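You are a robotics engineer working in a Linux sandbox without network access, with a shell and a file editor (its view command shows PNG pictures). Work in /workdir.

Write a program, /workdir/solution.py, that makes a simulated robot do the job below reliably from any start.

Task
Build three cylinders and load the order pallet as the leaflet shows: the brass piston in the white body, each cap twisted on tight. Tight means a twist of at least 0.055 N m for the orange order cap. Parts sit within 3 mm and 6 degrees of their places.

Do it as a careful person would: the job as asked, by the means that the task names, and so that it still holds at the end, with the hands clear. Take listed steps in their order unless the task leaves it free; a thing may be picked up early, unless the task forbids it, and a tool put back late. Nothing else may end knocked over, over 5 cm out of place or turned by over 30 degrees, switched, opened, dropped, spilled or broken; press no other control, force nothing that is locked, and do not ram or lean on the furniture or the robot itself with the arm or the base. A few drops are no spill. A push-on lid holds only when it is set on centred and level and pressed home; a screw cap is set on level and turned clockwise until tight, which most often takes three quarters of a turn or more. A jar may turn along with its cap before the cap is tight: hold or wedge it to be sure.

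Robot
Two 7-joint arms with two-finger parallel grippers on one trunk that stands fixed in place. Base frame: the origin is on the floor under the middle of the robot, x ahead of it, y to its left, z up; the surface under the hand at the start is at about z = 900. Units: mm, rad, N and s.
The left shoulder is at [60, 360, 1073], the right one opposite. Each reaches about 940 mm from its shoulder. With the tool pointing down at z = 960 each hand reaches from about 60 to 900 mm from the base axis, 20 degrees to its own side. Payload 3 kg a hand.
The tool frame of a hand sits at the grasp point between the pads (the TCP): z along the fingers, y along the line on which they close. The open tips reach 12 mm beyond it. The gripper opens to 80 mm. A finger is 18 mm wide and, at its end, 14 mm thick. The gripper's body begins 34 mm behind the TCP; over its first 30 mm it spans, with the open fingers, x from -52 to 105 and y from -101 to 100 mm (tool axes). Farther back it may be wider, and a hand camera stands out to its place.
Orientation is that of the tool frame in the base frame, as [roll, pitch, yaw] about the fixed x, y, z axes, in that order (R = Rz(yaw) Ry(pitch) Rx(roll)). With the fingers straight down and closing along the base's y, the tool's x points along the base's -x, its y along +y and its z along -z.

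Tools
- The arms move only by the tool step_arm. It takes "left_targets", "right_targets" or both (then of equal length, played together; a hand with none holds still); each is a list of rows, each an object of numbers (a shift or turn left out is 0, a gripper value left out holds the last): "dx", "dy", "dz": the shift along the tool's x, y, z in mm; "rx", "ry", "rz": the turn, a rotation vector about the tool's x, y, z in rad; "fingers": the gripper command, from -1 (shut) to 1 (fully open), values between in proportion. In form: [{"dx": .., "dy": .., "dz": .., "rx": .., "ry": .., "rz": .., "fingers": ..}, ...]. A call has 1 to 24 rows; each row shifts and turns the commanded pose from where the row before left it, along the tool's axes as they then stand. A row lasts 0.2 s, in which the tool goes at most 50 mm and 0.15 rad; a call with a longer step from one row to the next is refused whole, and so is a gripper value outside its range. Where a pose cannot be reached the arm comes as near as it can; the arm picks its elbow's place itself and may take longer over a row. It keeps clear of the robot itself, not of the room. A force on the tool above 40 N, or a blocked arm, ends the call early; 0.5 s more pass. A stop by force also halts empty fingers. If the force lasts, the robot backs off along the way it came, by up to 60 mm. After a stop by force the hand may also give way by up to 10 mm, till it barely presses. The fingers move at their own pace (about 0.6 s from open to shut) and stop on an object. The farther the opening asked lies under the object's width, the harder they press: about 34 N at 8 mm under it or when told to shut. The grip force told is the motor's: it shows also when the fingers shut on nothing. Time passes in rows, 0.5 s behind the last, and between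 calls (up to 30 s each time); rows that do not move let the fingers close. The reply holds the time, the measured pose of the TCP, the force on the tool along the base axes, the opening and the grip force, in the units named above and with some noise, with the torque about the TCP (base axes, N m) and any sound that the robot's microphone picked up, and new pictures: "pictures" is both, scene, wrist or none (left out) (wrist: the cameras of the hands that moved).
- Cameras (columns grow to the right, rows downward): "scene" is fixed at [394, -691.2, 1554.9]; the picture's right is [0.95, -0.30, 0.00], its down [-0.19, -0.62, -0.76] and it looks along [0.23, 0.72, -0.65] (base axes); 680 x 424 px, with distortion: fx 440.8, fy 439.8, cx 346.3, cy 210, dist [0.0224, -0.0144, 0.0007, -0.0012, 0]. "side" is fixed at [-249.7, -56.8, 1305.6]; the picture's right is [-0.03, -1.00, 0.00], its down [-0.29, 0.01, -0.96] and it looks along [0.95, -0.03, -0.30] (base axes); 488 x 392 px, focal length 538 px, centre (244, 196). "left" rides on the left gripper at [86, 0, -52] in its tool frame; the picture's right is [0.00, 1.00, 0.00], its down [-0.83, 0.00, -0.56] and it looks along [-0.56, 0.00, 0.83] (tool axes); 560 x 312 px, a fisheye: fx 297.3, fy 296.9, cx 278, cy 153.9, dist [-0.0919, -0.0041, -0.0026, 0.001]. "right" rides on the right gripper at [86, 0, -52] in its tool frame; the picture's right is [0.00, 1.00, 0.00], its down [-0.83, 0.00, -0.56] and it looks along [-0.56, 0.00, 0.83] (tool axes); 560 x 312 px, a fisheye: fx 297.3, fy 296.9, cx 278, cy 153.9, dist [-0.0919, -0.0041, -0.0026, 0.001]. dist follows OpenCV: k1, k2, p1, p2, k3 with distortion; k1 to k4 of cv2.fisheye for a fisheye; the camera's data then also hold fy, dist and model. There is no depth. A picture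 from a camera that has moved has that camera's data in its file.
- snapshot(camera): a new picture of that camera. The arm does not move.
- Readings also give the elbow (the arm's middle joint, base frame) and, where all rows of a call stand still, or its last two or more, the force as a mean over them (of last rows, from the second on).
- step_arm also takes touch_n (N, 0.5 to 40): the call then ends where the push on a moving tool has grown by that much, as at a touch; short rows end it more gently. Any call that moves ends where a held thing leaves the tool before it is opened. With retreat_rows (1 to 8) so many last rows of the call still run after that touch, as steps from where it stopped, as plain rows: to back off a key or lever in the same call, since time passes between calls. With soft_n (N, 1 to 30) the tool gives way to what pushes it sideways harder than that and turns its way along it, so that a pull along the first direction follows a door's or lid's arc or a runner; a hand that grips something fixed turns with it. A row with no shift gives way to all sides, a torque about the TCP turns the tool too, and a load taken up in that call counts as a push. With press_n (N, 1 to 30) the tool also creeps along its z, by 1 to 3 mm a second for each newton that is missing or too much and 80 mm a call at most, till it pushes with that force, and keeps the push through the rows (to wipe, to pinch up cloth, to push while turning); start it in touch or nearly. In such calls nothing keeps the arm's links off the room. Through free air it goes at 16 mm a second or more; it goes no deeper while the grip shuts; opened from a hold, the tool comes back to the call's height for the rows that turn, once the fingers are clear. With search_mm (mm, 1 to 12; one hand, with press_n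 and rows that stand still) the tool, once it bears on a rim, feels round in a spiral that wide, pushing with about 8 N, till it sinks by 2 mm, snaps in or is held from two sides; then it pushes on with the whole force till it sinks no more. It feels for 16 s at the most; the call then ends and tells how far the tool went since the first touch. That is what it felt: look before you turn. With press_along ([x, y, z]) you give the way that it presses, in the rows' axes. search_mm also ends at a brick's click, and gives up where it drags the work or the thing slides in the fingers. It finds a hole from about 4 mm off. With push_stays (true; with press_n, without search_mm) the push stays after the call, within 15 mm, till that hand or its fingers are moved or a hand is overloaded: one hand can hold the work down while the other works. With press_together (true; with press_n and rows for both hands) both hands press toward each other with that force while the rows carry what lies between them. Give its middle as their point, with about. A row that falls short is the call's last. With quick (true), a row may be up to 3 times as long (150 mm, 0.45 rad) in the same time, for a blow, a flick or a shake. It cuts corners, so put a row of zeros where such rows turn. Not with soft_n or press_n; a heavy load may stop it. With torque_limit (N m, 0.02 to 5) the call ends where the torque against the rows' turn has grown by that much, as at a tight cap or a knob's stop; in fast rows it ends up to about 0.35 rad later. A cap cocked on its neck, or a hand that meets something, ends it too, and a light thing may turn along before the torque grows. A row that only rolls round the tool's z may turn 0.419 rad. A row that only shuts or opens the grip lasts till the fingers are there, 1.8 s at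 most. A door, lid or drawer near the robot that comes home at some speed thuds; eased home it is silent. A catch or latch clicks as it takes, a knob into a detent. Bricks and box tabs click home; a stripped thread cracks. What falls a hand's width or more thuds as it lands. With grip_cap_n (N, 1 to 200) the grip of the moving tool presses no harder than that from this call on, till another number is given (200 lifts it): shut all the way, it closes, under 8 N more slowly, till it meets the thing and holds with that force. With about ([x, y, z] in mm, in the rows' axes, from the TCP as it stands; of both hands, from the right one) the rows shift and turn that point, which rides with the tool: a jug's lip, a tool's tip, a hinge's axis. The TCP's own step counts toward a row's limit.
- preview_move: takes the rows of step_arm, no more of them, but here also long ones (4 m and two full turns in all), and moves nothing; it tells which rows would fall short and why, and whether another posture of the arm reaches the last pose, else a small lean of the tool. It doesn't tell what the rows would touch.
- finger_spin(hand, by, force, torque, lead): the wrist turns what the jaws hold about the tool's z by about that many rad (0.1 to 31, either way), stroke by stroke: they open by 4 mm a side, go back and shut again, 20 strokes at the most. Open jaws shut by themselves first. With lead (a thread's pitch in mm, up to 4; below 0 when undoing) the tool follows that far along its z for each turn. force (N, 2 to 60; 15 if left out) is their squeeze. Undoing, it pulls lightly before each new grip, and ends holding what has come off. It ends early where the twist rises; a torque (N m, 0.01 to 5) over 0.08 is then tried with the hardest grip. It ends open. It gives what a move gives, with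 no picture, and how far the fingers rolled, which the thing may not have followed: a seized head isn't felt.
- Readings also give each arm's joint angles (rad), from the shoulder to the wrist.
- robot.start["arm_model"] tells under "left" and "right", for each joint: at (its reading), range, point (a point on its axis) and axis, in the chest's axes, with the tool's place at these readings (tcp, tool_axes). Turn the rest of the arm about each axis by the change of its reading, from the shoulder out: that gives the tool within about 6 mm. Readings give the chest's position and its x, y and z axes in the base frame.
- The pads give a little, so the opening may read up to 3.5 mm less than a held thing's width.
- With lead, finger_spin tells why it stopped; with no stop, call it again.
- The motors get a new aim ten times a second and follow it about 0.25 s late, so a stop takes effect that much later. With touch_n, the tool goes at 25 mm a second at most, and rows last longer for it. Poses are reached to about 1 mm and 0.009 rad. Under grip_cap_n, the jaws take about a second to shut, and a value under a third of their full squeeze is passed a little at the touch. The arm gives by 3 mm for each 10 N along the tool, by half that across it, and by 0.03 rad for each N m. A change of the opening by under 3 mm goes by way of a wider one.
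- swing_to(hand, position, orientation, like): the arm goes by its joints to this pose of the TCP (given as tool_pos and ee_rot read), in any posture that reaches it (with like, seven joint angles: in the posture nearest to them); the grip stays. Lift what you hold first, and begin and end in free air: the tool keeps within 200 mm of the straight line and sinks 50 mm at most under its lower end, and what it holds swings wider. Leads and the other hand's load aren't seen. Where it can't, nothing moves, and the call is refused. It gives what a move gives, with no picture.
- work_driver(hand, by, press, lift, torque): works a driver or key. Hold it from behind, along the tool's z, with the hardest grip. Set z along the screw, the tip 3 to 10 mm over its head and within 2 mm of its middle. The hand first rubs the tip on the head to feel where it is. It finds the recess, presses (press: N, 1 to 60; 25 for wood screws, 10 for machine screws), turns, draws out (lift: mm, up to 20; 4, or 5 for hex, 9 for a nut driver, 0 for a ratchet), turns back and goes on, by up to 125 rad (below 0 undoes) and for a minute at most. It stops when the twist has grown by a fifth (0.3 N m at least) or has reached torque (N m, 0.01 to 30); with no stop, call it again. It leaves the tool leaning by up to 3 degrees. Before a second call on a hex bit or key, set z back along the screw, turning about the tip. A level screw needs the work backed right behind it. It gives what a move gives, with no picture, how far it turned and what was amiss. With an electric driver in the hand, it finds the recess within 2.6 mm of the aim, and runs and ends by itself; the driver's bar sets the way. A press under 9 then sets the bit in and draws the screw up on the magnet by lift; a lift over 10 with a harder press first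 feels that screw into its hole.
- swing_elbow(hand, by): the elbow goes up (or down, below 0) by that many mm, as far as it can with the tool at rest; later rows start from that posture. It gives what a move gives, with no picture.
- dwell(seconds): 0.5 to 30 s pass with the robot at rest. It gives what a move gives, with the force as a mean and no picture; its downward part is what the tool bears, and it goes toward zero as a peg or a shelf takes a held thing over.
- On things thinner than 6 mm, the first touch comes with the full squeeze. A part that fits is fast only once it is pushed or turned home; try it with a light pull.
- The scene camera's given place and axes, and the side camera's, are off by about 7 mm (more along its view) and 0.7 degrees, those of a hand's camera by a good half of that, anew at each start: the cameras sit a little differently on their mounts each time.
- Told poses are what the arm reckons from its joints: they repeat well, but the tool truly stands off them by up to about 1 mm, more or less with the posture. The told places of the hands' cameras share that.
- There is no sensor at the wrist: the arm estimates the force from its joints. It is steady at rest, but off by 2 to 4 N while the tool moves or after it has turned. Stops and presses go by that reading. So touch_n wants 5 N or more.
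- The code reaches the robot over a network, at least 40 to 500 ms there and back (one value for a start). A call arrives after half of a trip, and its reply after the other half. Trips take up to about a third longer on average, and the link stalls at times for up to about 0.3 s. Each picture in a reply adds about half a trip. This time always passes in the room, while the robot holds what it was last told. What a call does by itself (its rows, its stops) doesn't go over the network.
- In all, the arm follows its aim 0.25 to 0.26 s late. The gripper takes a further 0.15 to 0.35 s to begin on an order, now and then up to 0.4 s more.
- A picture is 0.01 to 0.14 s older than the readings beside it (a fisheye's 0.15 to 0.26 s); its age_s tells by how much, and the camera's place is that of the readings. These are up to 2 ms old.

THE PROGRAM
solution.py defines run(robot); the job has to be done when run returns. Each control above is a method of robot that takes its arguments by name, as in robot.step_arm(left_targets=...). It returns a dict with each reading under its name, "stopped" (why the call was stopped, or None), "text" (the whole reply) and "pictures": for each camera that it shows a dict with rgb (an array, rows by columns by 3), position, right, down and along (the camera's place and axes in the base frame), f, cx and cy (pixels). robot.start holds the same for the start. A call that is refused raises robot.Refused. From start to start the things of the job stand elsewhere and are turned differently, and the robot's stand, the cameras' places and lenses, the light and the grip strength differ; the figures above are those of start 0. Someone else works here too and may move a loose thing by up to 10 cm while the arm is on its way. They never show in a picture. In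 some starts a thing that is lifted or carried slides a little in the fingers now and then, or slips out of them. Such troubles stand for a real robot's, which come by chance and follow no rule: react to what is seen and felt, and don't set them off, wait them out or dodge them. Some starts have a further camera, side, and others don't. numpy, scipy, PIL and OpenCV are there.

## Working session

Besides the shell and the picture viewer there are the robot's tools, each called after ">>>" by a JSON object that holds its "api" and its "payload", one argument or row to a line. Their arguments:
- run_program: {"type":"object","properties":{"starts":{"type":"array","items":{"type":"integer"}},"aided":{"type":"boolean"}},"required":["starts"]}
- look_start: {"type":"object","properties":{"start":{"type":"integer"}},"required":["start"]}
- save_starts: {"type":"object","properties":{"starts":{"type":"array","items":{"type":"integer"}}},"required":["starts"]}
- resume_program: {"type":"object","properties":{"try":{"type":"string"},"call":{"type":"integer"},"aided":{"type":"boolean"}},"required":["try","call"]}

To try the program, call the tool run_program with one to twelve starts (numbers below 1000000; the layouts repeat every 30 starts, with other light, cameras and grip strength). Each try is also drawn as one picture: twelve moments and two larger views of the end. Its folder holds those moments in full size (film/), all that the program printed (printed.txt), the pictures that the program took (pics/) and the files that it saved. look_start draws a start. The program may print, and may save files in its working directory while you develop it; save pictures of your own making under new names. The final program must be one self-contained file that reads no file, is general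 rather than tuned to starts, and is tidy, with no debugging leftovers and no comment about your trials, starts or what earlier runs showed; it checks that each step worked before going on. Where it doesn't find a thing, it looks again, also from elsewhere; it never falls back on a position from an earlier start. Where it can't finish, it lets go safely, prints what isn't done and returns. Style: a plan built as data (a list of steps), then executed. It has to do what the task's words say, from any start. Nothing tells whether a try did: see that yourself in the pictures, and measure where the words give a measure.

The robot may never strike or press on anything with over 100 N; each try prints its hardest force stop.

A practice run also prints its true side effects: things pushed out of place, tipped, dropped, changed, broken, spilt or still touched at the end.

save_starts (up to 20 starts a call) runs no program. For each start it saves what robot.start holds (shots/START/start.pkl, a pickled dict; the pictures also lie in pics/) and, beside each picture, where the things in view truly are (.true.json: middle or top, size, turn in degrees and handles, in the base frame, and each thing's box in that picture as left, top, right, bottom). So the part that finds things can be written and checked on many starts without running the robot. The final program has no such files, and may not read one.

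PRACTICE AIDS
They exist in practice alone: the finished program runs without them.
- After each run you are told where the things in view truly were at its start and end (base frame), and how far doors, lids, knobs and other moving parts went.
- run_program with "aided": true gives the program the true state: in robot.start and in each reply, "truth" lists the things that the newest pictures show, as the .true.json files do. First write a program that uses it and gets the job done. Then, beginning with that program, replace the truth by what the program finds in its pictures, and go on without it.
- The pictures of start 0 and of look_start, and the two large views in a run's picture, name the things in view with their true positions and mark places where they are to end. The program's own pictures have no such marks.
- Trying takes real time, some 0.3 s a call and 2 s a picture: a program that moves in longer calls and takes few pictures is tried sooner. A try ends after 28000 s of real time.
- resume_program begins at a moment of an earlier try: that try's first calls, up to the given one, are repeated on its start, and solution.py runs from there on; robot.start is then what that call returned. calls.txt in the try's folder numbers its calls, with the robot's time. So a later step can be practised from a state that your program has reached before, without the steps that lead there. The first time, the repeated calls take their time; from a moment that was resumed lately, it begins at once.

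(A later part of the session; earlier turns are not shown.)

```bash
cd /workdir; cat src/e_arm.py src/f1_cell.py; cat tools/ev.py tools/log.sh; cat tools/lib.py
```

```text
# ---------------------------------------------------------------- driving an arm

SETTLING_ROWS = 3  # a picture is older than the readings beside it, so the hand has to be at rest well before


class Setback(Exception):
    """Something did not go as planned; the step may be tried again."""


class Lost(Setback):
    """A search of the whole table has brought nothing."""


class Gone(Setback):
    """A part is not where it was thought to be."""

    def __init__(self, part):
        super().__init__(f'the {part.name} is not where it was seen')
        self.part = part


class Fingers:
    """The fingers as something that blocks the hand camera's sight."""

    def __init__(self, tool, opening):
        self.tool, self.boxes = tool, finger_boxes(opening) + [[-0.7], [0.7]]

    def hides(self, eye, points):
        eye, points = self.tool.local(eye), self.tool.local(points)
        return np.any([box_hides(eye, points, low, high) for low, high in self.boxes], axis=0)


class Arm:
    """One arm.  Its poses are in the common frame, which differs from the told one by a small shift."""

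    def __init__(self, robot, name):
        self.robot, self.name, self.reply = robot, name, robot.start
        chest = Pose(np.array(robot.start['chest position'], float), np.array(robot.start['chest axes'], float).T)
        self.reach = Reach(chest(robot.start['arm_model'][name]['point'][0]))
        self.shift, self.mount = np.zeros(3), np.zeros(6)
        self.balance = white_balance(robot.start['pictures'][name]['rgb'])
        self.aim, self.doubt = self.tool, 1.0
        self.home = Pose(self.reach.shoulder + [340, 40 * self.reach.side, 150], fingers_down(0))
        self.parked_wide = False

    def read(self, key):
        return np.array(self.reply[f'{self.name}_{key}'], float)

    @property
    def tool(self):
        return Pose(self.read('tool_pos') - self.shift, Rotation.from_euler('xyz', self.read('ee_rot')).as_matrix())

    @property
    def opening(self):
        return float(self.read('gripper_width'))

    def shift_frame(self, shift):
        self.shift, self.aim = self.shift + shift, self.aim.moved(-shift)

    def view(self, picture):
        view = View(picture, self.balance)
        view.told = view.told.moved(-self.shift)
        view.camera, view.tool = view.told.nudged(self.mount), self.tool
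        view.blockers.append(Fingers(self.tool, self.opening))
        return view

    def rows(self, rows, **options):
        try:
            self.reply = self.robot.step_arm(**{f'{self.name}_targets': rows}, **options)
        except self.robot.Refused as refusal:
            raise Setback(str(refusal))
        return self.reply['stopped'] or ('out of reach' if 'out of reach' in self.reply['text'] else None)

    def follow(self, poses, opening=None, look=False, **options):
        """Goes through these poses, one a row; tells why it stopped short, if it did."""
        rows, start = [], self.aim
        for before, pose in zip([start, *poses], poses):
            step = before.inverse() @ pose
            rows.append(dict(zip(('dx', 'dy', 'dz', 'rx', 'ry', 'rz'), map(float, (*step.p, *turn_vector(step.R))))))
        rows += [{} for _ in range(SETTLING_ROWS if look else not rows)]
        if opening is not None:
            rows[0]['fingers'] = float(np.clip(opening / 40 - 1, -1, 1))
        for first in range(0, len(rows), 24):
            pictures = 'wrist' if look and first + 24 >= len(rows) else 'none'
            stopped = self.rows(rows[first:first + 24], pictures=pictures, **options)
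            if stopped:
                break
        if stopped or 'press_n' in options:
            self.aim, self.doubt = self.tool, 2.0
        elif poses:
            self.reckon(poses[-1], np.linalg.norm(poses[-1].p - start.p))
        return stopped

    def reckon(self, aim, way):
        """Keeps track of the commanded pose, which is never told: the readings scatter round it."""
        self.aim = aim
        if way > 3 and np.linalg.norm(self.read('contact_force')) < 7:
            error = aim.inverse() @ self.tool
            self.doubt += (way / 250) ** 2 + (50 if np.linalg.norm(error.p) > 2 else 0)
            gain = self.doubt / (self.doubt + 1)
            self.doubt = self.doubt * (1 - gain) + 0.02
            self.aim = aim.nudged(gain * np.concatenate([error.p, turn_vector(error.R)]))

    def go(self, goal, step=42.0, **options):
        return self.follow(self.reach.between(self.aim, goal, step), **options)

    def move(self, goal, **options):
        stopped = self.go(goal, **options)
        if stopped:
            raise Setback(stopped)

    def feel_down(self, goal, step=4.0, look=False):
        """Lines up over goal and goes down to it unless it meets something; tells how far above goal it ended."""
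        above = goal.at_height(self.aim.p[2])
        self.follow(self.reach.between(self.aim, above) + self.reach.between(above, goal, step), look=look, touch_n=6)
        return self.tool.p[2] - goal.p[2]

    def touch(self, tool, depth):
        """How far above tool the hand meets something.  It feels twice: a moving arm may feel what is not there."""
        for step in (1.6, 1.0):
            height = self.feel_down(tool.raised(-depth), step) - depth
        return height

    def press(self, force, poses=None, **options):
        """Bears down with this force, standing still or going through poses."""
        poses = [self.aim] * 5 if poses is None else poses
        return self.follow(poses, press_n=force, press_along=(-self.aim.R[2]).tolist(), **options)

    def twist(self, angle, force):
        """Bears down and turns clockwise round the finger tips; returns the twist that this took, in N m.

        The torque reading has a large offset, so the twist is told by how far it falls once the hand rests.
        """
        about = self.aim([0, 0, FINGER_TIP])
        stopped = self.press(force, [self.aim.turned(-a, about) for a in span(0, angle, 0.11)[1:]])
        if stopped:
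            raise Setback(stopped)
        turning = self.read('ft_torque')[2]
        self.reply = self.robot.dwell(seconds=1.5)
        return turning - self.read('ft_torque')[2]

    def grip(self, opening):
        self.follow([], opening=opening)
        return self.opening

    def look(self):
        """The picture of the last call, or a new one."""
        pictures = self.reply.get('pictures') or {}
        if self.name not in pictures or self.reply.get('looked'):
            pictures = self.robot.snapshot(camera=self.name)['pictures']
        self.reply = {**self.reply, 'looked': True}
        return self.view(pictures[self.name])


# ---------------------------------------------------------------- the work place

TABLE = 900.0
CARRY_HEIGHT = 105.0
HEADINGS = np.radians(np.arange(0, 360, 15))
HOME_JOINTS = [0, -0.5, 0, 2.2, 0, 1.5, 0]


class Cell:
    """The two arms and all that is known of the things on the table."""

    def __init__(self, robot):
        self.robot = robot
        self.arms = [Arm(robot, 'left'), Arm(robot, 'right')]
        self.workers, self.active = [], None  # the arms with calibrated cameras, and the one that moved last
        self.held = None  # the part in the active hand, with its pose in the tool frame
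        self.pallet = self.easel = self.wall = self.site = None
        self.trays, self.fixtures, self.loose = [], [], []
        self.doubtful = []  # what may be parts that lie in an odd way
        self.stacks = {pocket: [] for pocket in POCKETS}
        self.twists = {pocket: [] for pocket in POCKETS}  # what each pull on a cap took
        self.table = TABLE

    @property
    def loaded(self):
        return [part for stack in self.stacks.values() for part in stack]

    def things(self, *without):
        everything = [self.pallet, self.easel, self.wall, *self.fixtures, *self.loose, *self.loaded]
        return [thing for thing in everything if thing is not None and thing not in without]

    def cloud(self, *without):
        return np.vstack([np.zeros((0, 3))] + [thing.cloud for thing in self.things(*without)])

    # moving about

    def hub(self, arm, pose, height, front):
        """A place near pose where the hand can turn freely: nearer the shoulder, between front and the leaflet."""
        out = (pose.p - arm.reach.shoulder) * [1, 1, 0]
        point = arm.reach.shoulder + unit(out) * np.clip(np.linalg.norm(out), 400, 620)
        if self.site is not None:
            x, y, _ = self.site.local(point)
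            point = self.site([np.clip(x, front, 10), y, 0])
        return Pose(np.array([*point[:2], height]), pose.R)

    def route(self, arm, goal):
        """Poses that lead to goal: up, across at a safe height, and down."""
        start, cloud, reach, best = arm.aim, self.cloud(), arm.reach, (-math.inf, None)
        if gap(start.p, goal.p) < 5 and np.linalg.norm(turn_vector(start.R.T @ goal.R)) < 0.05:
            return reach.between(start, goal)
        low = self.table + CARRY_HEIGHT
        a, b = (pose.at_height(max(pose.p[2], low)) for pose in (start, goal))
        ways, fronts = [[]], (-45, -math.inf) if self.held else (-math.inf,)  # a load should stay over the table
        for height, front in product((max(a.p[2], b.p[2]), low + 90), fronts):
            near, far = self.hub(arm, a, height, front), self.hub(arm, b, height, front)
            ways += [[far], [near], [near, far], [near, Pose(near.p, far.R)], [Pose(far.p, near.R), far]]
        for way in ways:
            stations = [a, *way, b]
            across = [pose for p, q in zip(stations, stations[1:]) for pose in reach.between(p, q)]
            rolls = [reach.posture(pose)[4] for pose in (a, *across)]
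            room = min([reach.clearance(pose, 60, cloud, self.table) for pose in across[:-1]], default=40)
            merit = min(room, 15) - 20 * sum(reach.strain(pose) == math.inf for pose in across[:-1])
            merit -= 100 * (np.abs(np.diff(rolls)).max(initial=0) > 1)
            if merit > best[0]:
                up = reach.between(start, a) if a.p[2] > start.p[2] + 0.5 else []
                best = merit, up + across + (reach.between(b, goal) if b.p[2] > goal.p[2] + 0.5 else [])
            if merit >= 15:
                break
        return best[1]

    def travel(self, arm, goal, opening=None, look=False):
        """Takes an arm to goal, and the other out of its way first."""
        for other in self.arms:
            if other is not arm:
                self.park(other, wide=gap(goal.p, other.home.p) < 350 or other.parked_wide)
        self.active = arm
        self.bring(arm, goal, opening, look)

    def bring(self, arm, goal, opening=None, look=False):
        """Takes an arm to goal, while the other stays where it is."""
        arm.parked_wide = False
        for _ in range(2):
            stopped = arm.follow(self.route(arm, goal), opening=opening, look=look)
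            if not stopped and np.linalg.norm(arm.tool.p - goal.p) < 3:
                return
            if stopped == 'out of reach':
                self.untangle(arm)
            elif stopped:
                break
        arm.reach.snags.append(goal)
        raise Setback(stopped or 'the arm did not get there')

    def untangle(self, arm):
        """Gets an arm that is stuck at a joint's limit back to its home, in its usual posture."""
        arm.go(arm.tool.at_height(max(arm.tool.p[2], arm.home.p[2])))
        arm.go(arm.home)
        try:
            arm.reply = self.robot.swing_to(hand=arm.name, position=(arm.home.p + arm.shift).tolist(), like=HOME_JOINTS,
                                            orientation=Rotation.from_matrix(arm.home.R).as_euler('xyz').tolist())
        except self.robot.Refused as refusal:
            raise Setback(str(refusal))
        arm.aim, arm.doubt = arm.tool, 2.0

    def park(self, arm, wide=False):
        """Takes an arm out of the way: to its home, or farther out to its side."""
        goal, arm.parked_wide = arm.home.moved(np.array([-90, 240 * arm.reach.side, 0]) * wide), wide
        if np.linalg.norm(arm.aim.p - goal.p) > 20:
            arm.follow(self.route(arm, goal))

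    def viewpoints(self, arm, point, distance, headings, pitches):
        """The tool poses, with their strain, from which the camera sees point in its middle."""
        cloud, found = self.cloud(), []
        for heading in headings:
            for pitch in pitches:
                R = fingers_down(heading, pitch)
                tool = Pose(point - R @ (CAMERA_PLACE + distance * CAMERA_AXIS), R)
                strain = max(arm.reach.strain(pose) for pose in (tool, tool.raised(15)))
                if strain < 1 and arm.reach.clearance(tool, 80, cloud, self.table) > 18:
                    found.append((strain, tool))
        return found

    def hidden(self, point, tool, *without):
        """Whether a known thing stands between a point and the camera of this tool pose."""
        return any(thing.hides(tool(CAMERA_PLACE), point[None])[0] for thing in self.things(*without))

    def look_at(self, point, distance, heading):
        """A view of point from about this heading, by the arm that finds that easiest, or None."""
        options = []
        for arm in [self.active] if self.held else self.workers or self.arms:
            for strain, tool in self.viewpoints(arm, point, distance, heading + HEADINGS[::2], (-0.15, 0, 0.2)):
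                cost = strain + abs(wrap(tool.heading - heading)) + abs(tool.R[2, 0] - 0.15)
                cost += 3 * (distance < 250 and self.hidden(point, tool))
                options.append((cost + 0.5 * (arm is not self.active), arm, tool))
        if not options:
            return None
        _, arm, tool = min(options, key=lambda option: option[0])
        self.travel(arm, tool, opening=None if self.held else 80, look=True)
        return arm.look()

    # the pallet and the cameras

    def spot_pallet(self, view, expected, within=140):
        """The pallet's pose as this view shows it: close to the expected one, or else within that distance of it."""
        poses = [expected.turned(angle).raised(height) for angle in (-0.05, 0, 0.05) for height in (-8, -4, 0, 4, 8)]
        guesses = [search(PALLET, poses, 18, 2, [view], self.loaded, 3)]
        if guesses[0][0] < 0.5:
            guesses += [far for far in pallet_guesses([view], expected.p[2]) if gap(far[1].p, expected.p) < within]
        fits = [refine(PALLET, pose, [5, 5, 5, 0.02, 0.02, 0.05], [view], self.loaded, (5, 3, 2))
                for _, pose in guesses[:3]]
        pose, share = max(fits, key=lambda fit: fit[1])
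        return pose if share > 0.6 else None

    def set_pallet(self, pose):
        """Notes where the pallet is now; its load goes along."""
        pose = flat(*pose.p, pose.heading)
        for thing in self.loaded:
            thing.pose = pose @ self.pallet.pose.inverse() @ thing.pose
        self.pallet = Thing(PALLET, pose)

    def recheck_pallet(self):
        """Looks whether the pallet is still where it was, and follows it if it has been moved."""
        known = self.pallet.pose
        for distance, heading in ((290, 0), (400, 0.8), (400, -0.8)):
            view = self.look_at(known.p, distance, known.heading + heading)
            pose = view and self.spot_pallet(view, known)
            if pose:
                return self.set_pallet(view.level(pose, np.zeros(3), known.p[2]))
        raise Setback('the pallet was not found')

    def find_pallet(self):
        """Finds the pallet in two pictures that agree: a single one may show the pallet printed on the leaflet."""
        pictures, top = self.robot.start['pictures'], self.table + PALLET_HEIGHT
        hands = [arm.view(pictures[arm.name]) for arm in self.arms if arm.name in pictures]
        fixed = [View(picture) for name, picture in pictures.items() if name in ('scene', 'side')]
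        guesses = pallet_guesses(hands, top)[:2] + pallet_guesses(fixed, top)[:2]
        guesses = [pose for score, pose in sorted(guesses, key=lambda guess: -guess[0]) if score > 0.45]
        sweep = [flat(550, y, top) for y in (0, 300, -300)]
        for guess in guesses + sweep:
            for distance in (460, 370) if guess in sweep else (370, 400):
                view = self.look_at(guess.p, distance, guess.heading)
                pose = view and self.spot_pallet(view, guess, 500)
                if pose is None:
                    break
                if guess not in sweep and pose.near(guess, 40, 0.2):
                    self.set_pallet(pose.at_height(top))
                    self.site = self.pallet.pose.at_height(self.table)
                    self.easel = Thing(EASEL, self.site @ flat(130, 35, 0))
                    self.wall = Thing(WALL, self.site @ flat(0, 450, 0))
                    return
                guess = flat(*pose.p[:2], top, pose.heading)
        raise Setback('the pallet was not found')

    def calibration_poses(self, arm):
        """Reachable views of the pallet that differ as much as they can, in the order of their headings."""
        pallet, options = self.pallet.pose, []
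        for distance, pitches in ((175, (0, 0.3)), (185, (-0.3,)), (270, (0,))):
            headings = pallet.heading + np.radians(np.arange(-120, 121, 30))
            options += [(distance, tool) for _, tool in self.viewpoints(arm, pallet.p, distance, headings, pitches)]
        marks = [np.array([*tool.R[:, 1], 2 * tool.R[2, 0], distance / 130]) for distance, tool in options]
        chosen = list(range(min(1, len(options))))
        while chosen and len(chosen) < min(8, len(options)):
            chosen.append(int(np.argmax([min(np.linalg.norm(m - marks[i]) for i in chosen) for m in marks])))
        return sorted((options[i][1] for i in chosen), key=arm.reach.heading)

    def touch_pallet(self, arm):
        """The height of the pallet's plate, felt with the shut fingers."""
        pallet = self.pallet.pose
        headings = pallet.heading + np.array(sorted(wrap(HEADINGS), key=abs))
        poses = [Pose(pallet([8, 0, FINGER_TIP]), fingers_down(heading)) for heading in headings]
        tool = min(poses, key=lambda pose: arm.reach.strain(pose.raised(60)))
        if arm.reach.strain(tool.raised(60)) == math.inf:
            return None
        self.travel(arm, tool.raised(14), opening=0)
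        height = arm.touch(tool, 9)
        arm.go(tool.raised(40))
        return pallet.p[2] + height if abs(height) < 8 else None

    def calibrate(self, arm):
        """Finds how this arm's camera sits on its mount; returns the pallet's pose as this arm tells it."""
        seen, last = [], self.pallet.pose
        for tool in self.calibration_poses(arm):
            self.travel(arm, tool, opening=80, look=True)
            view = arm.look()
            pose = self.spot_pallet(view, last)
            if pose is None:
                continue
            if not pose.near(last, 30, 0.1):
                raise Setback('the pallet has moved')
            seen.append((view, find_edges(PALLET, pose, view, self.loaded, 2)))
            last = flat(*pose.p, pose.heading)
        if len(seen) < 4:
            return None
        felt = self.touch_pallet(arm)
        start = self.pallet.pose.at_height(felt or self.pallet.pose.p[2])

        def errors(x):
            return np.concatenate([misses(view, start.nudged(x[:6]), marks, view.told.nudged(x[6:]))
                                   for view, marks in seen])

        x, spread = np.zeros(12), np.array([5, 5, 0 if felt else 1, 0, 0, 0.03, 3, 3, 3, 0.01, 0.01, 0.01])
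        for scale in (20, 3, 0.7):
            x = solve(errors, x, spread, scale)
        if np.median(np.abs(errors(x))) > 0.8:
            raise Setback('the views of the pallet disagree')
        arm.mount = x[6:]
        return start.nudged(x[:6])

    def set_up(self):
        """Calibrates each arm that reaches the pallet, and brings both into one frame."""
        nearest = sorted(self.arms, key=lambda arm: gap(arm.reach.shoulder, self.pallet.pose.p))
        for arm in nearest:
            if arm in self.workers or self.workers and gap(arm.reach.shoulder, self.pallet.pose.p) > 800:
                continue
            pose = self.calibrate(arm)
            if pose is None:
                continue
            if self.workers:
                arm.shift_frame(pose.p - self.pallet.pose.p)
            else:
                self.set_pallet(pose)
                self.table = pose.p[2] - PALLET_HEIGHT
                self.site = self.pallet.pose.at_height(self.table)
            self.workers.append(arm)
        if not self.workers:
            raise Setback('no camera could be calibrated')
import sys,glob,re
# compact event list of a run
for run in sorted(glob.glob('/workdir/runs/%s*'%sys.argv[1])):
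    print('==',run.split('/')[-1]); last=None; n=0; call=''
    for l in open(run+'/printed.txt').read().split('\n'):
        m=re.match(r'\s*#(\d+)',l)
        if m: call=m.group(1)
        o=None
        if 'DROP' in l: o='DROP '+l.split('DROP')[1]
        elif l.startswith('setback'): o='  ! '+re.sub(r'stopped in row \d+ ','',l[9:])[:95] if 'on purpose' not in l else None
        elif l.startswith(('BUG','not done','done','END')): o=l[:200]
        elif 'put_down:' in l or 'hand_over:' in l: o='  '+l.split(None,1)[1][:70]
        if o:
            if o==last: n+=1; continue
            if n: print('      x%d'%(n+1))
            print(call,o); last=o; n=0
#!/bin/bash
# log.sh RUN [from to]  -> printed lines with call numbers in range
grep -v '^$' /workdir/runs/$1/printed.txt | awk -v a=${2:-0} -v b=${3:-99999} '{ if (match($0,/#[0-9]+/)) n=substr($0,RSTART+1,RLENGTH-1)+0; if (n>=a && n<=b) print }' | cut -c1-${W:-170}
import sys,glob,os,time,pickle,json; sys.path.insert(0,'/workdir/tools')
from truth import things,start
from mont import mont,lab
exec(''.join(open(f).read() for f in sorted(glob.glob('/workdir/src/[a-y]*.py'))))
np.set_printoptions(precision=2,suppress=True,linewidth=170)
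def loadpic(f):
    f=f[:-4] if f.endswith('.png') else f
    d=json.load(open(f+'.json')); d['rgb']=cv2.imread(f+'.png')[...,::-1].copy(); return d
def canvas(view,k=3):
    im=np.clip(view.rgb[...,::-1]*(150/max(60,np.percentile(view.rgb,80))),0,255).astype(np.uint8)
    return cv2.resize(im,None,fx=k,fy=k,interpolation=cv2.INTER_CUBIC)
def draw(im,view,shape,pose,k=3,col=(255,0,255),blockers=()):
    for tone,P,T in visible_edges(shape,pose,view,blockers)[0]:
        for q in view.project(pose(P)): cv2.circle(im,tuple(int(round(v)) for v in (q+.5)*k-.5),1,col,-1)
def crop(im,view,p,r,k=3):
    q=((view.project(np.asarray(p))+.5)*k).astype(int); return cv2.getRectSubPix(im,(2*r,2*r),tuple(map(float,q)))[::-1,::-1].copy()
def truepallet(s):
    s%=30
    p=[t for t in things(s) if t['name']=='order pallet']
    p=p[0] if p else {'centre':{13:(653,-136),15:(583,-136)}[s],'yaw':135}
    return flat(*p['centre'][:2],940.7,math.radians(p['yaw']+180))
def loadrun(pat):
    r=(f"/workdir/runs/{pat}" if os.path.isdir(f"/workdir/runs/{pat}") else sorted(glob.glob(f"/workdir/runs/{pat}*"))[-1]); D=pickle.load(open(r+'/log.pkl','rb')); D['dir']=r; return D
def mkview(e):
    p=dict(e['pic']); p['rgb']=cv2.imdecode(e['png'],1); v=View(p,e.get('balance'))
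    v.told=v.told.moved(-e['shift']); v.camera=v.told.nudged(e['mount']); v.tool=Pose(*e['tool']); v.blockers.append(Fingers(v.tool,e['opening'])); v.e=e
    return v
def calls(D,a,b,h=None):
    for i,(n,k,r) in enumerate(D['log'][a-1:b],a):
        hh=h or ('left' if 'left_targets' in k else 'right')
        if hh+'_tool_pos' not in r: print(i,n); continue
        print(i,n[:5],hh[0],len(k.get(hh+'_targets',[])),{x:y for x,y in k.items() if 'targets' not in x and y!='none'},'t%.1f'%r['clock'],r[hh+'_tool_pos'],r[hh+'_contact_force'],r[hh+'_ft_torque'][2],r[hh+'_gripper_width'],r[hh+'_grip_force'],(r['stopped'] or '')[:18])
NAMES={'blue':'blue body','white':'white body','green':'green body','data':'data carrier','brass':'brass piston','red':'red piston','black':'spring','orange':'cap'}
def tl(x): return (x['things'] if isinstance(x,dict) else x) or []
def mkcell(D):
    c=Cell.__new__(Cell); c.site=Pose(*D['site']); c.table=c.site.p[2]; c.pallet=Thing(PALLET,c.site.raised(PALLET_HEIGHT)); c.easel=Thing(EASEL,c.site@flat(130,35,0)); c.trays=[];c.fixtures=[];c.loose=[];c.loaded=[]; return c
class FakeRobot:
    def __init__(s,n): s.start=start(n%30)
def simcell(s):
    """A Hands with the true layout of start s."""
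    c=Hands(FakeRobot(s)); c.workers=c.arms; P=truepallet(s).at_height(941); c.set_pallet(P); c.site=P.at_height(900)
    T=things(s%30); g=lambda n:([t for t in T if t['name']==n]+[None])[0]
    def frame(n,u,v):
        t=g(n); 
        if not t: return c.site@flat(u,v,0)
        h=math.radians(t['yaw']+90); h=P.heading+wrap(2*(h-P.heading))/2
        return flat(*t['centre'][:2],900,h)
    c.easel=Thing(EASEL,frame('order leaflet',236,40)@flat(-96.5,0,0)); c.wall=Thing(WALL,c.site@flat(0,450,0))
    c.trays=[Thing(PARTS_TRAY,frame('order parts tray',10,-206)),Thing(BODY_TRAY,frame('order body tray',10,168))]
    c.fixtures=c.trays+[Thing(KEY_SET,frame('hex key set',117,54))]
    for t in T:
        if t['size'][0]<45:
            n=NAMES[t['name'].split()[0]]; sh=KINDS[n].shape
            pose=flat(*t['centre'][:2],t['foot_top_z'][0])
            if t['tilt']>45: pose=resting(sh,pose.p,spokes(12)[1])
            c.loose.append(Thing(sh,pose,n))
    if gap(c.arms[1].reach.shoulder,P.p)>800: c.workers=c.arms[:1]
    return c
def statecell(D,st):
    c=Hands.__new__(Hands); T=lambda t:Thing(KINDS[t[0]].shape,Pose(t[1],t[2]),t[0])
    c.site=Pose(*D['site']); c.wall=Thing(WALL,c.site@flat(0,450,0)); c.table=st['table']; c.pallet=Thing(PALLET,Pose(*st['pallet'][1:])); c.easel=Thing(EASEL,Pose(*st['easel'][1:]))
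    c.fixtures=[Thing(PARTS_TRAY if a else BODY_TRAY if b else KEY_SET,Pose(p,R)) for a,b,p,R in st['fixtures']]; c.trays=[t for t in c.fixtures if t.shape is not KEY_SET]
    c.doubtful=[]; c.loose=[T(t) for t in st['loose']]; c.stacks={k:[T(t) for t in v] for k,v in st['stacks'].items()}; c.held=st['held'] and T(st['held']); return c
def stateat(D,v,tag=None):
    L=[s for s in D['state'] if s['v']<=v and (tag is None or s['tag']==tag)]; return L[-1]
def fullcell(run,v,tag=None):
    D=loadrun(run); c=statecell(D,stateat(D,v,tag)); R=FakeRobot(int(run.split('start')[1])); c.arms=[Arm(R,'left'),Arm(R,'right')]
    c.workers=[a for a in c.arms if gap(a.reach.shoulder,c.pallet.pose.p)<800]; c.active=c.arms[0]; c.held=None
    return D,c
```

```bash
cd /workdir; python3 tools/ev.py 032_start98; python3 tools/ev.py 032_start113 | head -70; ls runs/032_start98 | head; cat exp/full.py; cat src/z_dev.py
```

```text
== 032_start98
163   ! load the cap (blue pocket): (left hand): the held thing left the tool; the commanded pose is no
216   ! load the cap (white pocket): no cap is in sight and in reach
      x3
243   ! load the cap (green pocket): no cap is in sight and in reach
      x3
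280 not done: load the cap (white pocket); tighten the cap (white pocket); load the cap (green pocket); tighten the cap (green pocket); inspect the cap (white pocket); inspect the cap (green pocket)
280 END t 773.4 283
== 032_start113
86   ! load the brass piston (white pocket): (left hand): the held thing left the tool; the commanded 
174   ! load the brass piston (white pocket): the brass piston is not where it was seen
      x2
483   ! load the brass piston (white pocket): no brass piston is in sight and in reach
555   ! load the brass piston (white pocket): the brass piston is not where it was seen
      x12
2190   ! load the red piston (green pocket): no red piston is in sight and in reach
      x3
2478 not done: load the brass piston (white pocket); load the red piston (green pocket); load the spring (white pocket); load the spring (green pocket); load the cap (white pocket); tighten the cap (white 
2478 END t 9833.2 2481
calls.txt
film
film.png
log.pkl
pics
printed.txt
solution.py
def _truth(robot):
    T=robot.last.get('truth') or []; return (T['things'] if isinstance(T,dict) else T)
def _near(robot,p,r=25):
    return ' | '.join('%s %s y%d t%d z%s'%(t['name'].split()[0],[int(v) for v in t['centre'][:2]],t['yaw'],t['tilt'],[int(v) for v in t['foot_top_z']]) for t in _truth(robot) if t['size'][0]<45 and gap(t['centre'],p)<r)
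def trace(cls,name,after=None,before=None):
    f=getattr(cls,name)
    def g(s,*a,**k):
        R=s.robot
        if before: print('#%d t%.0f %s>'%(len(R.log),R.last['clock'],name),before(s,*a,**k))
        try: r=f(s,*a,**k)
        except Setback as e:
            print('#%d   %s raised %s'%(len(R.log),name,str(e)[:80])); raise
        if after: print('#%d   %s:'%(len(R.log),name),after(s,r,*a,**k))
        return r
    setattr(cls,name,g)
STATE=[]
def _snap(s,tag,v,**k):
    P=lambda t:(t.name,t.pose.p,t.pose.R)
    STATE.append(dict(tag=tag,v=v,pallet=P(s.pallet),stacks={a:[P(t) for t in b] for a,b in s.stacks.items()},loose=[P(t) for t in s.loose],held=s.held and P(s.held),easel=P(s.easel),fixtures=[(t.shape is PARTS_TRAY,t.shape is BODY_TRAY,t.pose.p,t.pose.R) for t in s.fixtures],table=s.table,**k)); return ''
def _tl(s,t): return 'h%d p%.2f'%(math.degrees(wrap(t.heading-s.site.heading)),-t.R[2,0])
def _held(s): return 'held %s ax %s'%(s.held.pose.p,s.held.pose.axis[:2]*57.3) if s.held else 'gave up'
def _pl(s,L): return [(p.name,round(float(p.score),2),*map(int,s.site.local(p.middle)[:2]))+(('L%d'%math.degrees(p.pose.lean),) if p.fallen else ()) for p in L]
trace(Cell,'set_up',lambda s,r:[(a.name,a.mount[:3],np.degrees(a.mount[3:]),a.shift) for a in s.workers]+[s.pallet.pose.p])
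trace(Scout,'survey',lambda s,r,n:str(_pl(s,s.loose))+' missing %s'%dict(s.missing(n))+_snap(s,'survey',len(VIEWS)))
trace(Scout,'seek',lambda s,r,*a:str(_pl(s,s.loose[-1:]))+_snap(s,'seek',len(VIEWS)))
trace(Scout,'verify',lambda s,r,p:'%s %s'%(r,_pl(s,[p])))
trace(Hands,'pick',lambda s,r,g:'w%.1f '%g.arm.opening+_held(s),lambda s,g:'%s %s at %s cost %.1f %s open %.0f'%(g.arm.name,g.part.name,s.site.local(g.part.pose.p),g.cost,_tl(s,g.part.pose@g.grip),g.opening))
trace(Scout,'measure',lambda s,r,p,v,rad:'v%d %.2f %s lean %.0f  T %s'%(v[-1].index,p.score*(1 if r else -1),p.pose.p,math.degrees(p.pose.lean),_near(s.robot,p.pose.p))+_snap(s,'measure',v[-1].index,part=(p.name,p.pose.p,p.pose.R)))
trace(Hands,'gauge',lambda s,r,R:'v%d aside %.1f '%(len(VIEWS)-1,r)+_held(s)+' w%.1f'%s.active.opening+_snap(s,'gauge',len(VIEWS)-1))
trace(Hands,'measure_mouth',lambda s,r,k,v,*b:'v%d pallet %s %.2f'%(v.index,s.pallet.pose.p[:2],math.degrees(s.pallet.pose.heading))+(' body %s'%(s.pallet.pose.local(s.stacks[k][0].pose.p)[:2]-POCKETS[k]) if s.stacks[k] else '')+' '+_tl(s,v.tool)+_snap(s,'mouth',v.index,pocket=k))
trace(Hands,'place',lambda s,r,k:'v%d T %s'%(r.index,_near(s.robot,s.mouth(k))))
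trace(Hands,'evidence',lambda s,r,p,k,v:'v%d %s %s %.2f'%(v.index,p.name,k,r)+_snap(s,'evidence',v.index,pocket=k,name=p.name))
trace(Hands,'put_down',lambda s,r,*a:'%s'%_pl(s,s.loose[-1:]))
trace(Hands,'grip_cap',lambda s,r,k:'%s pulls %d w%.1f %s z %.1f'%(r[0].name,r[1],r[0].opening,_tl(s,r[0].tool),r[0].tool.p[2]))
trace(Hands,'tighten',lambda s,r,k:'%s %s T %s'%(s.is_tight(k),np.array(s.twists[k]),_near(s.robot,s.mouth(k))))
trace(Arm,'feel_down',lambda s,r,g,*a,**k:'short %.1f err %s F %s'%(r,(s.tool.R.T@(s.tool([0,0,24])-g([0,0,24])))[:2],s.read('contact_force')))
trace(Arm,'twist',lambda s,r,a,p:'%.2f z %.1f w%.1f F %s'%(r,s.tool.p[2],s.opening,s.read('contact_force')))
_rows=Arm.rows
def rows(s,r,**k):
    x=_rows(s,r,**k)
    if 'search_mm' in k: print('#%d   SEARCH'%len(s.robot.log),[l[:70] for l in s.reply['text'].split('\n') if not l.startswith(('left','right','chest','clock'))])
    if k.get('press_n')==1: print('#%d   eased z %.1f F %s'%(len(s.robot.log),s.tool.p[2],s.read('contact_force')))
    return x
Arm.rows=rows
_recover=Job.recover
def recover(s):
    import traceback
    if not isinstance(s.setback,Setback): print('BUG',''.join(traceback.format_exception(s.setback))[-900:])
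    _recover(s)
Job.recover=recover
def run(robot):
    import traceback
    robot=Logged(robot); job=Job(robot)
    try: job.carry_out()
    except Exception: print('BUG',traceback.format_exc())
    print('END t',robot.last['clock'],len(robot.log))
    c=job.cell
    dump(robot,site=c.site and (c.site.p,c.site.R),state=STATE)
trace(Hands,'hand_over',lambda s,r:'%s w%.1f '%(s.active.name,s.active.opening)+_held(s))
def restore(robot,run,call):
    """A Job with the state that a logged run had at this call (hand empty)."""
    D=pickle.load(open('/workdir/runs/%s/log.pkl'%run,'rb')); n=int(run.split('start')[1])
    S=pickle.load(open('/workdir/shots/%d/start.pkl'%(n%30),'rb'))
    for k in ('arm_model','chest position','chest axes'): robot.start.setdefault(k,S[k])
    robot.start.setdefault('pictures',{})
    robot=Logged(robot); job=Job(robot); c=job.cell
    V=[v for v in D['views'] if v['call']<=call]
    for a in c.arms:
        e=[v for v in V if v['arm']==a.name][-1]; a.mount=e['mount'].copy(); a.shift_frame(e['shift']); a.balance=e['balance']
        if a.mount.any(): c.workers.append(a)
    c.active=[a for a in c.arms if a.name==V[-1]['arm']][0]
    st=[s for s in D['state'] if s['v']<len(V) or s['v']==len(V) and s['tag'] in ('survey','seek')][-1]
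    T=lambda t:Thing(KINDS[t[0]].shape,Pose(t[1],t[2]),t[0])
    c.site=Pose(*D['site']); c.wall=Thing(WALL,c.site@flat(0,450,0)); c.table=st['table']; c.pallet=Thing(PALLET,Pose(*st['pallet'][1:])); c.easel=Thing(EASEL,Pose(*st['easel'][1:]))
    c.fixtures=[Thing(PARTS_TRAY if a else BODY_TRAY if b else KEY_SET,Pose(p,R)) for a,b,p,R in st['fixtures']]; c.trays=[t for t in c.fixtures if t.shape is not KEY_SET]
    c.loose=[T(t) for t in st['loose']]; c.stacks={k:[T(t) for t in v] for k,v in st['stacks'].items()}
    if st['tag']=='evidence': c.stacks[st['pocket']].append(c.seated(st['name'],st['pocket']))
    print('restored',st['tag'],[p.name for p in c.loose],{k:len(v) for k,v in c.stacks.items()})
    return robot,job
def finish(robot,job):
    print('END t',robot.last['clock'],len(robot.log))
    c=job.cell
    dump(robot,site=c.site and (c.site.p,c.site.R),state=STATE)

# ---- development only
import pickle, time, sys
np.set_printoptions(precision=2, suppress=True, linewidth=170)
class Logged:
    def __init__(s, robot):
        s.r = robot; s.start = robot.start; s.Refused = robot.Refused; s.log = []; s.last = robot.start
        for h in ('left','right'):
            if h not in s.start['pictures']: s.start['pictures'][h]=robot.snapshot(camera=h)['pictures'][h]
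    def __getattr__(s, name):
        def call(**k):
            r = getattr(s.r, name)(**k)
            if 'clock' in r and 'left_tool_pos' in r: s.last = r
            e = {a: b for a, b in r.items() if a != 'pictures'}
            e['pictures'] = {c: {a: b for a, b in p.items() if a != 'rgb'} for c, p in (r.get('pictures') or {}).items()}
            s.log.append((name, k, e))
            if r.get('stopped') and 'changed by as much' not in r['stopped'] and 'torque grew' not in r['stopped']: print('   #%d stopped: %s' % (len(s.log), r['stopped'][:110]))
            return r
        return call
VIEWS = []
_view = Arm.view
def _logged_view(self, picture):
    v = _view(self, picture)
    f = sys._getframe(2); names = []
    while f and len(names) < 3: names.append(f.f_code.co_name); f = f.f_back
    v.index = len(VIEWS)
    VIEWS.append(dict(png=cv2.imencode('.png', picture['rgb'])[1], pic={a: b for a, b in picture.items() if a != 'rgb'}, arm=self.name, mount=self.mount.copy(), shift=self.shift.copy(),
                      tool=(self.tool.p, self.tool.R), opening=self.opening, tag=names, call=len(self.robot.log), balance=self.balance, truth=self.robot.last.get('truth')))
    return v
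Arm.view = _logged_view
def dump(robot, **extra):
    pickle.dump(dict(log=robot.log, views=VIEWS, **extra), open('log.pkl', 'wb'))
    print('\n' * 3000)
```

```bash
cd /workdir; W=260 tools/log.sh 032_start98 0 60 | grep -E "survey|verify|set_up"; W=230 tools/log.sh 032_start98 150 240 | grep -v feel_down | head -70
```

```text
#14   set_up: [('left', array([-0.84, -3.68, -1.84]), array([0.17, 0.09, 0.1 ]), array([0., 0., 0.])), array([406.66, 366.57, 941.5 ])]
#20   survey: [('spring', 0.99, -49, -144), ('red piston', 0.96, -92, 28), ('cap', 0.96, -39, -253), ('red piston', 0.96, 104, -30), ('cap', 0.96, 35, -236), ('brass piston', 0.96, 131, -255), ('spring', 0.96, -75, -200), ('spring', 0.94, 250, -250), ('data ca
#152   gauge: v59 aside 0.4 held [ 0.24 -0.   22.1 ] ax [-0.11  0.03] w13.6
#153   measure_mouth: v60 pallet [406.79 366.42] 0.07 body [-0.53  0.5 ] h0 p0.00
#157   place: v61 T green [441, 424] y-135 t0 z[934, 959] | red [440, 424] y-68 t0 z[937, 958] | black [440, 424] y140 t0 z[942, 956]
#157   measure_mouth: v61 pallet [406.86 366.32] 0.04 body [-0.47  0.56] h0 p0.00
#157   evidence: v61 spring green 1.00
#157 t369 pick> left cap at [  36.  -236.3    3.9] cost 0.1 h0 p-0.00 open 54
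#158   measure: v62 0.96 [442.94 130.18 904.4 ] lean 0  T orange [444, 130] y124 t0 z[904, 912]
#159   measure: v63 0.95 [442.66 130.05 904.4 ] lean 0  T orange [444, 130] y124 t0 z[904, 912]
#162   pick: w38.2 held [-0.39 -0.   17.  ] ax [0.11 0.02]
   #163 stopped: stopped in row 9 (left hand): the held thing left the tool; the commanded pose is now the measured one
#163   gauge raised stopped in row 9 (left hand): the held thing left the tool; the commanded pose i
#163   place raised stopped in row 9 (left hand): the held thing left the tool; the commanded pose i
setback, load the cap (blue pocket): stopped in row 9 (left hand): the held thing left the tool; the commanded pose is now the measured one
#167   measure_mouth: v65 pallet [406.79 366.12] 0.05 body [0. 0.] h0 p-0.15
#167   evidence: v65 cap blue 0.00
#168   measure_mouth: v66 pallet [407.07 366.28] 0.07 body [ 0. -0.] h51 p-0.15
#168   evidence: v66 cap blue 0.00
#169   measure_mouth: v67 pallet [406.64 366.07] 0.06 body [ 0. -0.] h-51 p-0.15
#169   evidence: v67 cap blue 0.00
#171   measure: v69 0.97 [519.88 236.44 908.8 ] lean 180  T orange [521, 237] y-84 t180 z[900, 908]
#172   measure: v70 0.96 [519.84 237.1  908.8 ] lean 180  T orange [521, 237] y-84 t180 z[900, 908]
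#172   verify: True [('cap', 0.96, 113, -129, 'L180')]
#172   seek: [('cap', 0.96, 113, -129, 'L180')]
#172 t408 pick> left cap at [ -39.1 -253.7    3.9] cost 0.3 h0 p-0.00 open 54
#173   measure: v71 0.92 [367.79 112.13 904.4 ] lean 0  T orange [369, 112] y39 t0 z[904, 912]
#174   measure: v72 0.93 [367.6  112.08 904.4 ] lean 0  T orange [369, 112] y39 t0 z[904, 912]
#177   pick: w38.4 held [ 0.16 -0.01 17.2 ] ax [0.11 0.09]
#182   gauge: v73 aside 0.5 held [-0.22  0.28 16.9 ] ax [0.11 0.09] w38.4
#183   measure_mouth: v74 pallet [406.84 366.09] 0.10 body [-0.97 -0.73] h0 p-0.00
#187   place: v75 T black [374, 309] y59 t0 z[942, 956] | blue [375, 308] y-55 t0 z[934, 959] | red [374, 308] y-3 t0 z[937, 958] | orange [375, 308] y38 t0 z[956, 964]
#187   measure_mouth: v75 pallet [406.65 366.13] 0.05 body [-0.58 -0.56] h0 p-0.00
#187   evidence: v75 cap blue 0.95
#188   measure_mouth: v76 pallet [407.19 366.24] -0.13 body [-0.44 -0.77] h49 p-0.00
#194   grip_cap: left pulls 6 w38.2 h50 p0.00 z 973.5
#197   twist: 0.02 z 971.7 w38.2 F [-4.7  0.1 27.3]
#199   twist: 0.20 z 971.5 w38.2 F [-5.1  2.  28.2]
#201   twist: 0.17 z 971.5 w38.2 F [-6.7  2.5 27.4]
#203   twist: 0.19 z 971.5 w38.2 F [-7.6  3.5 26.6]
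#205   twist: 0.24 z 971.4 w38.2 F [-6.1  3.1 29.3]
#207   twist: 0.06 z 971.4 w38.2 F [-5.4  3.5 27. ]
#208   eased z 971.6 F [ 1.  -0.6  1.9]
#210   tighten: True [0.02 0.2  0.17 0.19 0.24 0.06] T black [375, 309] y-6 t0 z[942, 956] | blue [374, 308] y-121 t0 z[934, 959] | red [374, 308] y-68 t0 z[937, 958] | orange [374, 308] y-64 t0 z[955, 964]
#216   survey: [('data carrier', 0.93, 1, 322), ('cap', 0.92, 112, -130, 'L180'), ('cap', 0.89, 95, -88)] missing {}
setback, load the cap (white pocket): no cap is in sight and in reach
#225   survey: [('data carrier', 0.94, 1, 322), ('cap', 0.91, 112, -130, 'L180'), ('cap', 0.9, 95, -88)] missing {}
setback, load the cap (white pocket): no cap is in sight and in reach
#234   survey: [('data carrier', 0.94, 1, 322), ('cap', 0.91, 112, -130, 'L180'), ('cap', 0.9, 95, -88)] missing {}
setback, load the cap (white pocket): no cap is in sight and in reach
```

```bash
cd /workdir; W=260 tools/log.sh 032_start113 0 60 | grep -E "survey|verify|set_up"; W=230 tools/log.sh 032_start113 72 200 | head -120
```

```text
#14   set_up: [('left', array([ 3.57,  3.7 , -6.41]), array([-0.18,  0.13,  0.07]), array([0., 0., 0.])), array([407.39, 414.23, 941.4 ])]
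#20   survey: [('spring', 0.98, 54, -157), ('red piston', 0.96, 108, -42), ('cap', 0.96, 65, -223), ('cap', 0.96, -35, -206), ('red piston', 0.96, -86, -282), ('brass piston', 0.96, -98, -238), ('spring', 0.96, 122, -292), ('spring', 0.96, 224, -214), ('data c
#72   feel_down: short -0.3 err [-0.12 -0.18] F [-1.3 -0.1  0.6]
#73   feel_down: short 5.6 err [-0.19 -0.07] F [0.9 0.3 0.1]
#74   feel_down: short 5.5 err [0.11 0.73] F [-0.6  0.1 -1. ]
#75   gauge: v34 aside 1.3 held [-0.54 -1.33 25.1 ] ax [0.29 0.09] w6.5
#76   measure_mouth: v35 pallet [407.37 415.19] 0.11 body [ 0.2 -0.1] h0 p-0.00
#77   feel_down: short 0.0 err [0.28 0.04] F [0.4 1.1 0.1]
#78   feel_down: short -0.5 err [ 0.18 -0.36] F [-1.6 -1.   1.5]
#80   place: v36 T blue [375, 359] y34 t0 z[934, 959] | red [375, 359] y57 t0 z[937, 958]
#80   measure_mouth: v36 pallet [407.11 415.06] 0.15 body [0.37 0.09] h0 p-0.00
#80   evidence: v36 red piston blue 1.00
#80 t192 pick> left brass piston at [ -98.91 -238.8     0.  ] cost 0.0 h0 p-0.00 open 21
#81   measure: v37 0.94 [308.39 175.87 900.4 ] lean 0  T brass [309, 177] y-115 t0 z[900, 921]
#82   measure: v38 0.97 [308.54 175.92 900.4 ] lean 0  T brass [309, 177] y-115 t0 z[900, 921]
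#84   feel_down: short 0.3 err [-0.31  0.44] F [0.9 0.5 0.9]
#85   pick: w6.2 held [ 0.31  0.02 26.2 ] ax [ 0.11 -0.09]
   #86 stopped: stopped in row 8 (left hand): the held thing left the tool; the commanded pose is now the measured one
#86   gauge raised stopped in row 8 (left hand): the held thing left the tool; the commanded pose i
#86   place raised stopped in row 8 (left hand): the held thing left the tool; the commanded pose i
setback, load the brass piston (white pocket): stopped in row 8 (left hand): the held thing left the tool; the commanded pose is now the measured one
#90   measure_mouth: v40 pallet [407.44 414.94] 0.28 body [0.48 0.43] h0 p-0.15
#90   evidence: v40 brass piston white 0.00
#91   measure_mouth: v41 pallet [406.7  414.53] 0.13 body [0.48 0.77] h51 p-0.15
#91   evidence: v41 brass piston white 0.00
#92   measure_mouth: v42 pallet [407.72 414.52] 0.19 body [0.44 0.3 ] h-51 p-0.15
#92   evidence: v42 brass piston white 0.00
#95   verify: False [('brass piston', 0.0, 17, 87, 'L103')]
#96   measure: v46 0.50 [333.13 645.81 904.3 ] lean 0  T 
#97   measure: v47 0.45 [332.47 645.71 904.3 ] lean 0  T 
#98   measure: v48 -0.39 [332.47 645.21 904.3 ] lean 0  T 
#98   measure: v48 -0.44 [333.68 646.31 906.77] lean 40  T 
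#98   verify: False [('brass piston', 0.39, -74, 231)]
#99   measure: v49 0.47 [330.31 537.66 904.3 ] lean 0  T 
#100   measure: v50 -0.39 [329.21 537.66 904.3 ] lean 0  T 
#101   measure: v51 -0.38 [329.21 538.66 904.3 ] lean 0  T 
#101   measure: v51 0.38 [329.81 537.46 905.13] lean 6  T 
#101   verify: False [('brass piston', 0.38, -77, 124)]
#103   measure: v53 0.49 [333.8 646.  904.3] lean 0  T 
#104   measure: v54 0.45 [332.49 645.75 904.3 ] lean 0  T 
#105   measure: v55 -0.39 [332.49 644.65 904.3 ] lean 0  T 
#105   measure: v55 0.48 [334.33 646.62 907.45] lean 38  T 
#105   verify: False [('brass piston', 0.39, -74, 230)]
#106   measure: v56 0.44 [329.86 537.65 904.3 ] lean 0  T 
#107   measure: v57 0.41 [329.64 537.93 904.3 ] lean 0  T 
#108   measure: v58 0.41 [329.87 537.82 904.3 ] lean 0  T 
#108   measure: v58 0.42 [329.83 537.42 904.49] lean 5  T 
#108   verify: False [('brass piston', 0.41, -77, 123)]
#110   measure: v60 0.50 [333.52 645.85 904.3 ] lean 0  T 
#111   measure: v61 0.45 [332.87 645.9  904.3 ] lean 0  T 
#112   measure: v62 -0.39 [332.87 644.9  904.3 ] lean 0  T 
#112   measure: v62 0.47 [333.82 646.35 907.25] lean 40  T 
#112   verify: False [('brass piston', 0.39, -73, 230)]
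#113   measure: v63 0.44 [330.19 537.93 904.3 ] lean 0  T 
#114   measure: v64 -0.40 [329.09 537.93 904.3 ] lean 0  T 
#115   measure: v65 0.41 [329.95 538.05 904.3 ] lean 0  T 
#115   measure: v65 0.42 [329.81 537.74 904.91] lean 4  T 
#115   verify: False [('brass piston', 0.41, -77, 124)]
#116   measure: v66 0.43 [465.86 532.87 904.3 ] lean 0  T 
#117   measure: v67 0.46 [468.11 532.81 904.3 ] lean 0  T 
#118   measure: v68 -0.34 [468.11 532.81 904.3 ] lean 0  T 
#118   measure: v68 0.43 [468.85 532.37 906.23] lean 20  T 
#118   verify: False [('brass piston', 0.34, 61, 118)]
#125   measure: v75 0.47 [333.27 645.57 904.3 ] lean 0  T 
#126   measure: v76 0.44 [332.68 645.66 904.3 ] lean 0  T 
#127   measure: v77 0.43 [332.71 644.58 904.3 ] lean 0  T 
#127   measure: v77 0.48 [333.63 646.29 907.5 ] lean 41  T 
#127   verify: False [('brass piston', 0.43, -74, 230)]
#128   measure: v78 0.44 [465.9  533.01 904.3 ] lean 0  T 
#129   measure: v79 0.45 [468.69 533.03 904.3 ] lean 0  T 
#130   measure: v80 -0.34 [468.69 532.53 904.3 ] lean 0  T 
#130   measure: v80 0.45 [469.96 532.85 906.34] lean 27  T 
#130   verify: False [('brass piston', 0.45, 58, 119)]
#138   measure: v88 0.49 [329.95 537.58 904.3 ] lean 0  T 
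#139   measure: v89 0.43 [329.44 537.57 904.3 ] lean 0  T 
#140   measure: v90 0.40 [329.78 537.93 904.3 ] lean 0  T 
#140   measure: v90 0.45 [330.33 537.4  903.63] lean 8  T 
#140   verify: False [('brass piston', 0.4, -77, 123)]
#141   measure: v91 0.43 [469.43 641.71 904.3 ] lean 0  T 
#142   measure: v92 -0.31 [475.23 641.21 904.3 ] lean 0  T 
#143   measure: v93 -0.37 [473.63 641.21 904.3 ] lean 0  T 
#143   measure: v93 0.44 [473.38 642.47 903.87] lean 29  T 
#143   verify: False [('brass piston', 0.37, 66, 226)]
#144   measure: v94 0.45 [333.38 645.81 904.3 ] lean 0  T 
#145   measure: v95 0.42 [333.05 645.9  904.3 ] lean 0  T 
#146   measure: v96 -0.39 [332.55 644.9  904.3 ] lean 0  T 
#146   measure: v96 0.42 [330.13 643.6  911.54] lean 126  T 
#146   verify: False [('brass piston', 0.39, -74, 230)]
#154   measure: v104 -0.07 [348.14 601.55 904.3 ] lean 0  T 
#156   measure: v106 -0.20 [356.61 610.17 926.49] lean 160  T data [363, 623] y-92 t0 z[904, 922]
#156   verify: False [('brass piston', 0.0, -58, 187)]
#157   measure: v107 -0.35 [371.37 606.99 904.3 ] lean 0  T data [363, 623] y-92 t0 z[904, 922]
#158   measure: v108 -0.34 [378.87 619.29 904.3 ] lean 0  T data [363, 623] y-92 t0 z[904, 922]
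#159   measure: v109 -0.30 [379.97 621.39 904.3 ] lean 0  T data [363, 623] y-92 t0 z[904, 922]
#159   measure: v109 -0.29 [382.39 627.35 908.77] lean 51  T data [363, 623] y-92 t0 z[904, 922]
#159   verify: False [('brass piston', 0.3, -26, 207)]
#160   measure: v110 -0.31 [370.46 637.06 904.3 ] lean 0  T data [363, 623] y-92 t0 z[904, 922]
#161   measure: v111 -0.29 [370.46 637.06 904.3 ] lean 0  T data [363, 623] y-92 t0 z[904, 922]
#162   measure: v112 -0.18 [366.39 642.18 906.15] lean 21  T data [363, 623] y-92 t0 z[904, 922]
#162   verify: False [('brass piston', 0.0, -36, 222)]
#163   measure: v113 -0.34 [371.57 607.52 904.3 ] lean 0  T data [363, 623] y-92 t0 z[904, 922]
#164   measure: v114 -0.33 [378.97 618.12 904.3 ] lean 0  T data [363, 623] y-92 t0 z[904, 922]
#165   measure: v115 -0.28 [380.07 621.92 904.3 ] lean 0  T data [363, 623] y-92 t0 z[904, 922]
#165   measure: v115 -0.25 [367.18 604.93 922.76] lean 134  T data [363, 623] y-92 t0 z[904, 922]
#165   verify: False [('brass piston', 0.28, -26, 207)]
#165   survey: [('spring', 0.98, 54, -156), ('cap', 0.96, 65, -222), ('cap', 0.96, -35, -205), ('spring', 0.95, 224, -212), ('spring', 0.95, 122, -291), ('data carrier', 0.92, -44, 208), ('cap', 0.91, -86, -134)] missing {'red pis
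#165   seek: [('cap', 0.91, -86, -134)]
#166   measure_mouth: v116 pallet [407.41 414.94] 0.08 body [0.63 0.53] h0 p-0.15
#166   evidence: v116 brass piston white 0.00
#167   measure_mouth: v117 pallet [406.76 414.64] 0.06 body [0.61 0.77] h51 p-0.15
#167   evidence: v117 brass piston white 0.00
#168   measure_mouth: v118 pallet [407.93 414.44] 0.17 body [0.52 0.24] h-51 p-0.15
#168   evidence: v118 brass piston white 0.00
#168 t513 pick> left brass piston at [ 62.9  118.45   5.94] cost 2.0 h25 p0.16 open 21
#169   measure: v119 0.48 [467.97 533.2  906.34] lean 27  T 
#170   measure: v120 0.34 [467.54 533.25 906.34] lean 27  T 
#172   feel_down: short -0.6 err [-0.21 -0.23] F [-0.1 -0.8  0.6]
#174   pick raised the brass piston is not where it was seen
setback, load the brass piston (white pocket): the brass piston is not where it was seen
#179   measure: v123 0.52 [471.7  647.63 912.93] lean 104  T 
#180   measure: v124 -0.38 [470.77 647.48 912.93] lean 104  T 
#181   measure: v125 -0.33 [473.3  641.62 904.3 ] lean 0  T 
```

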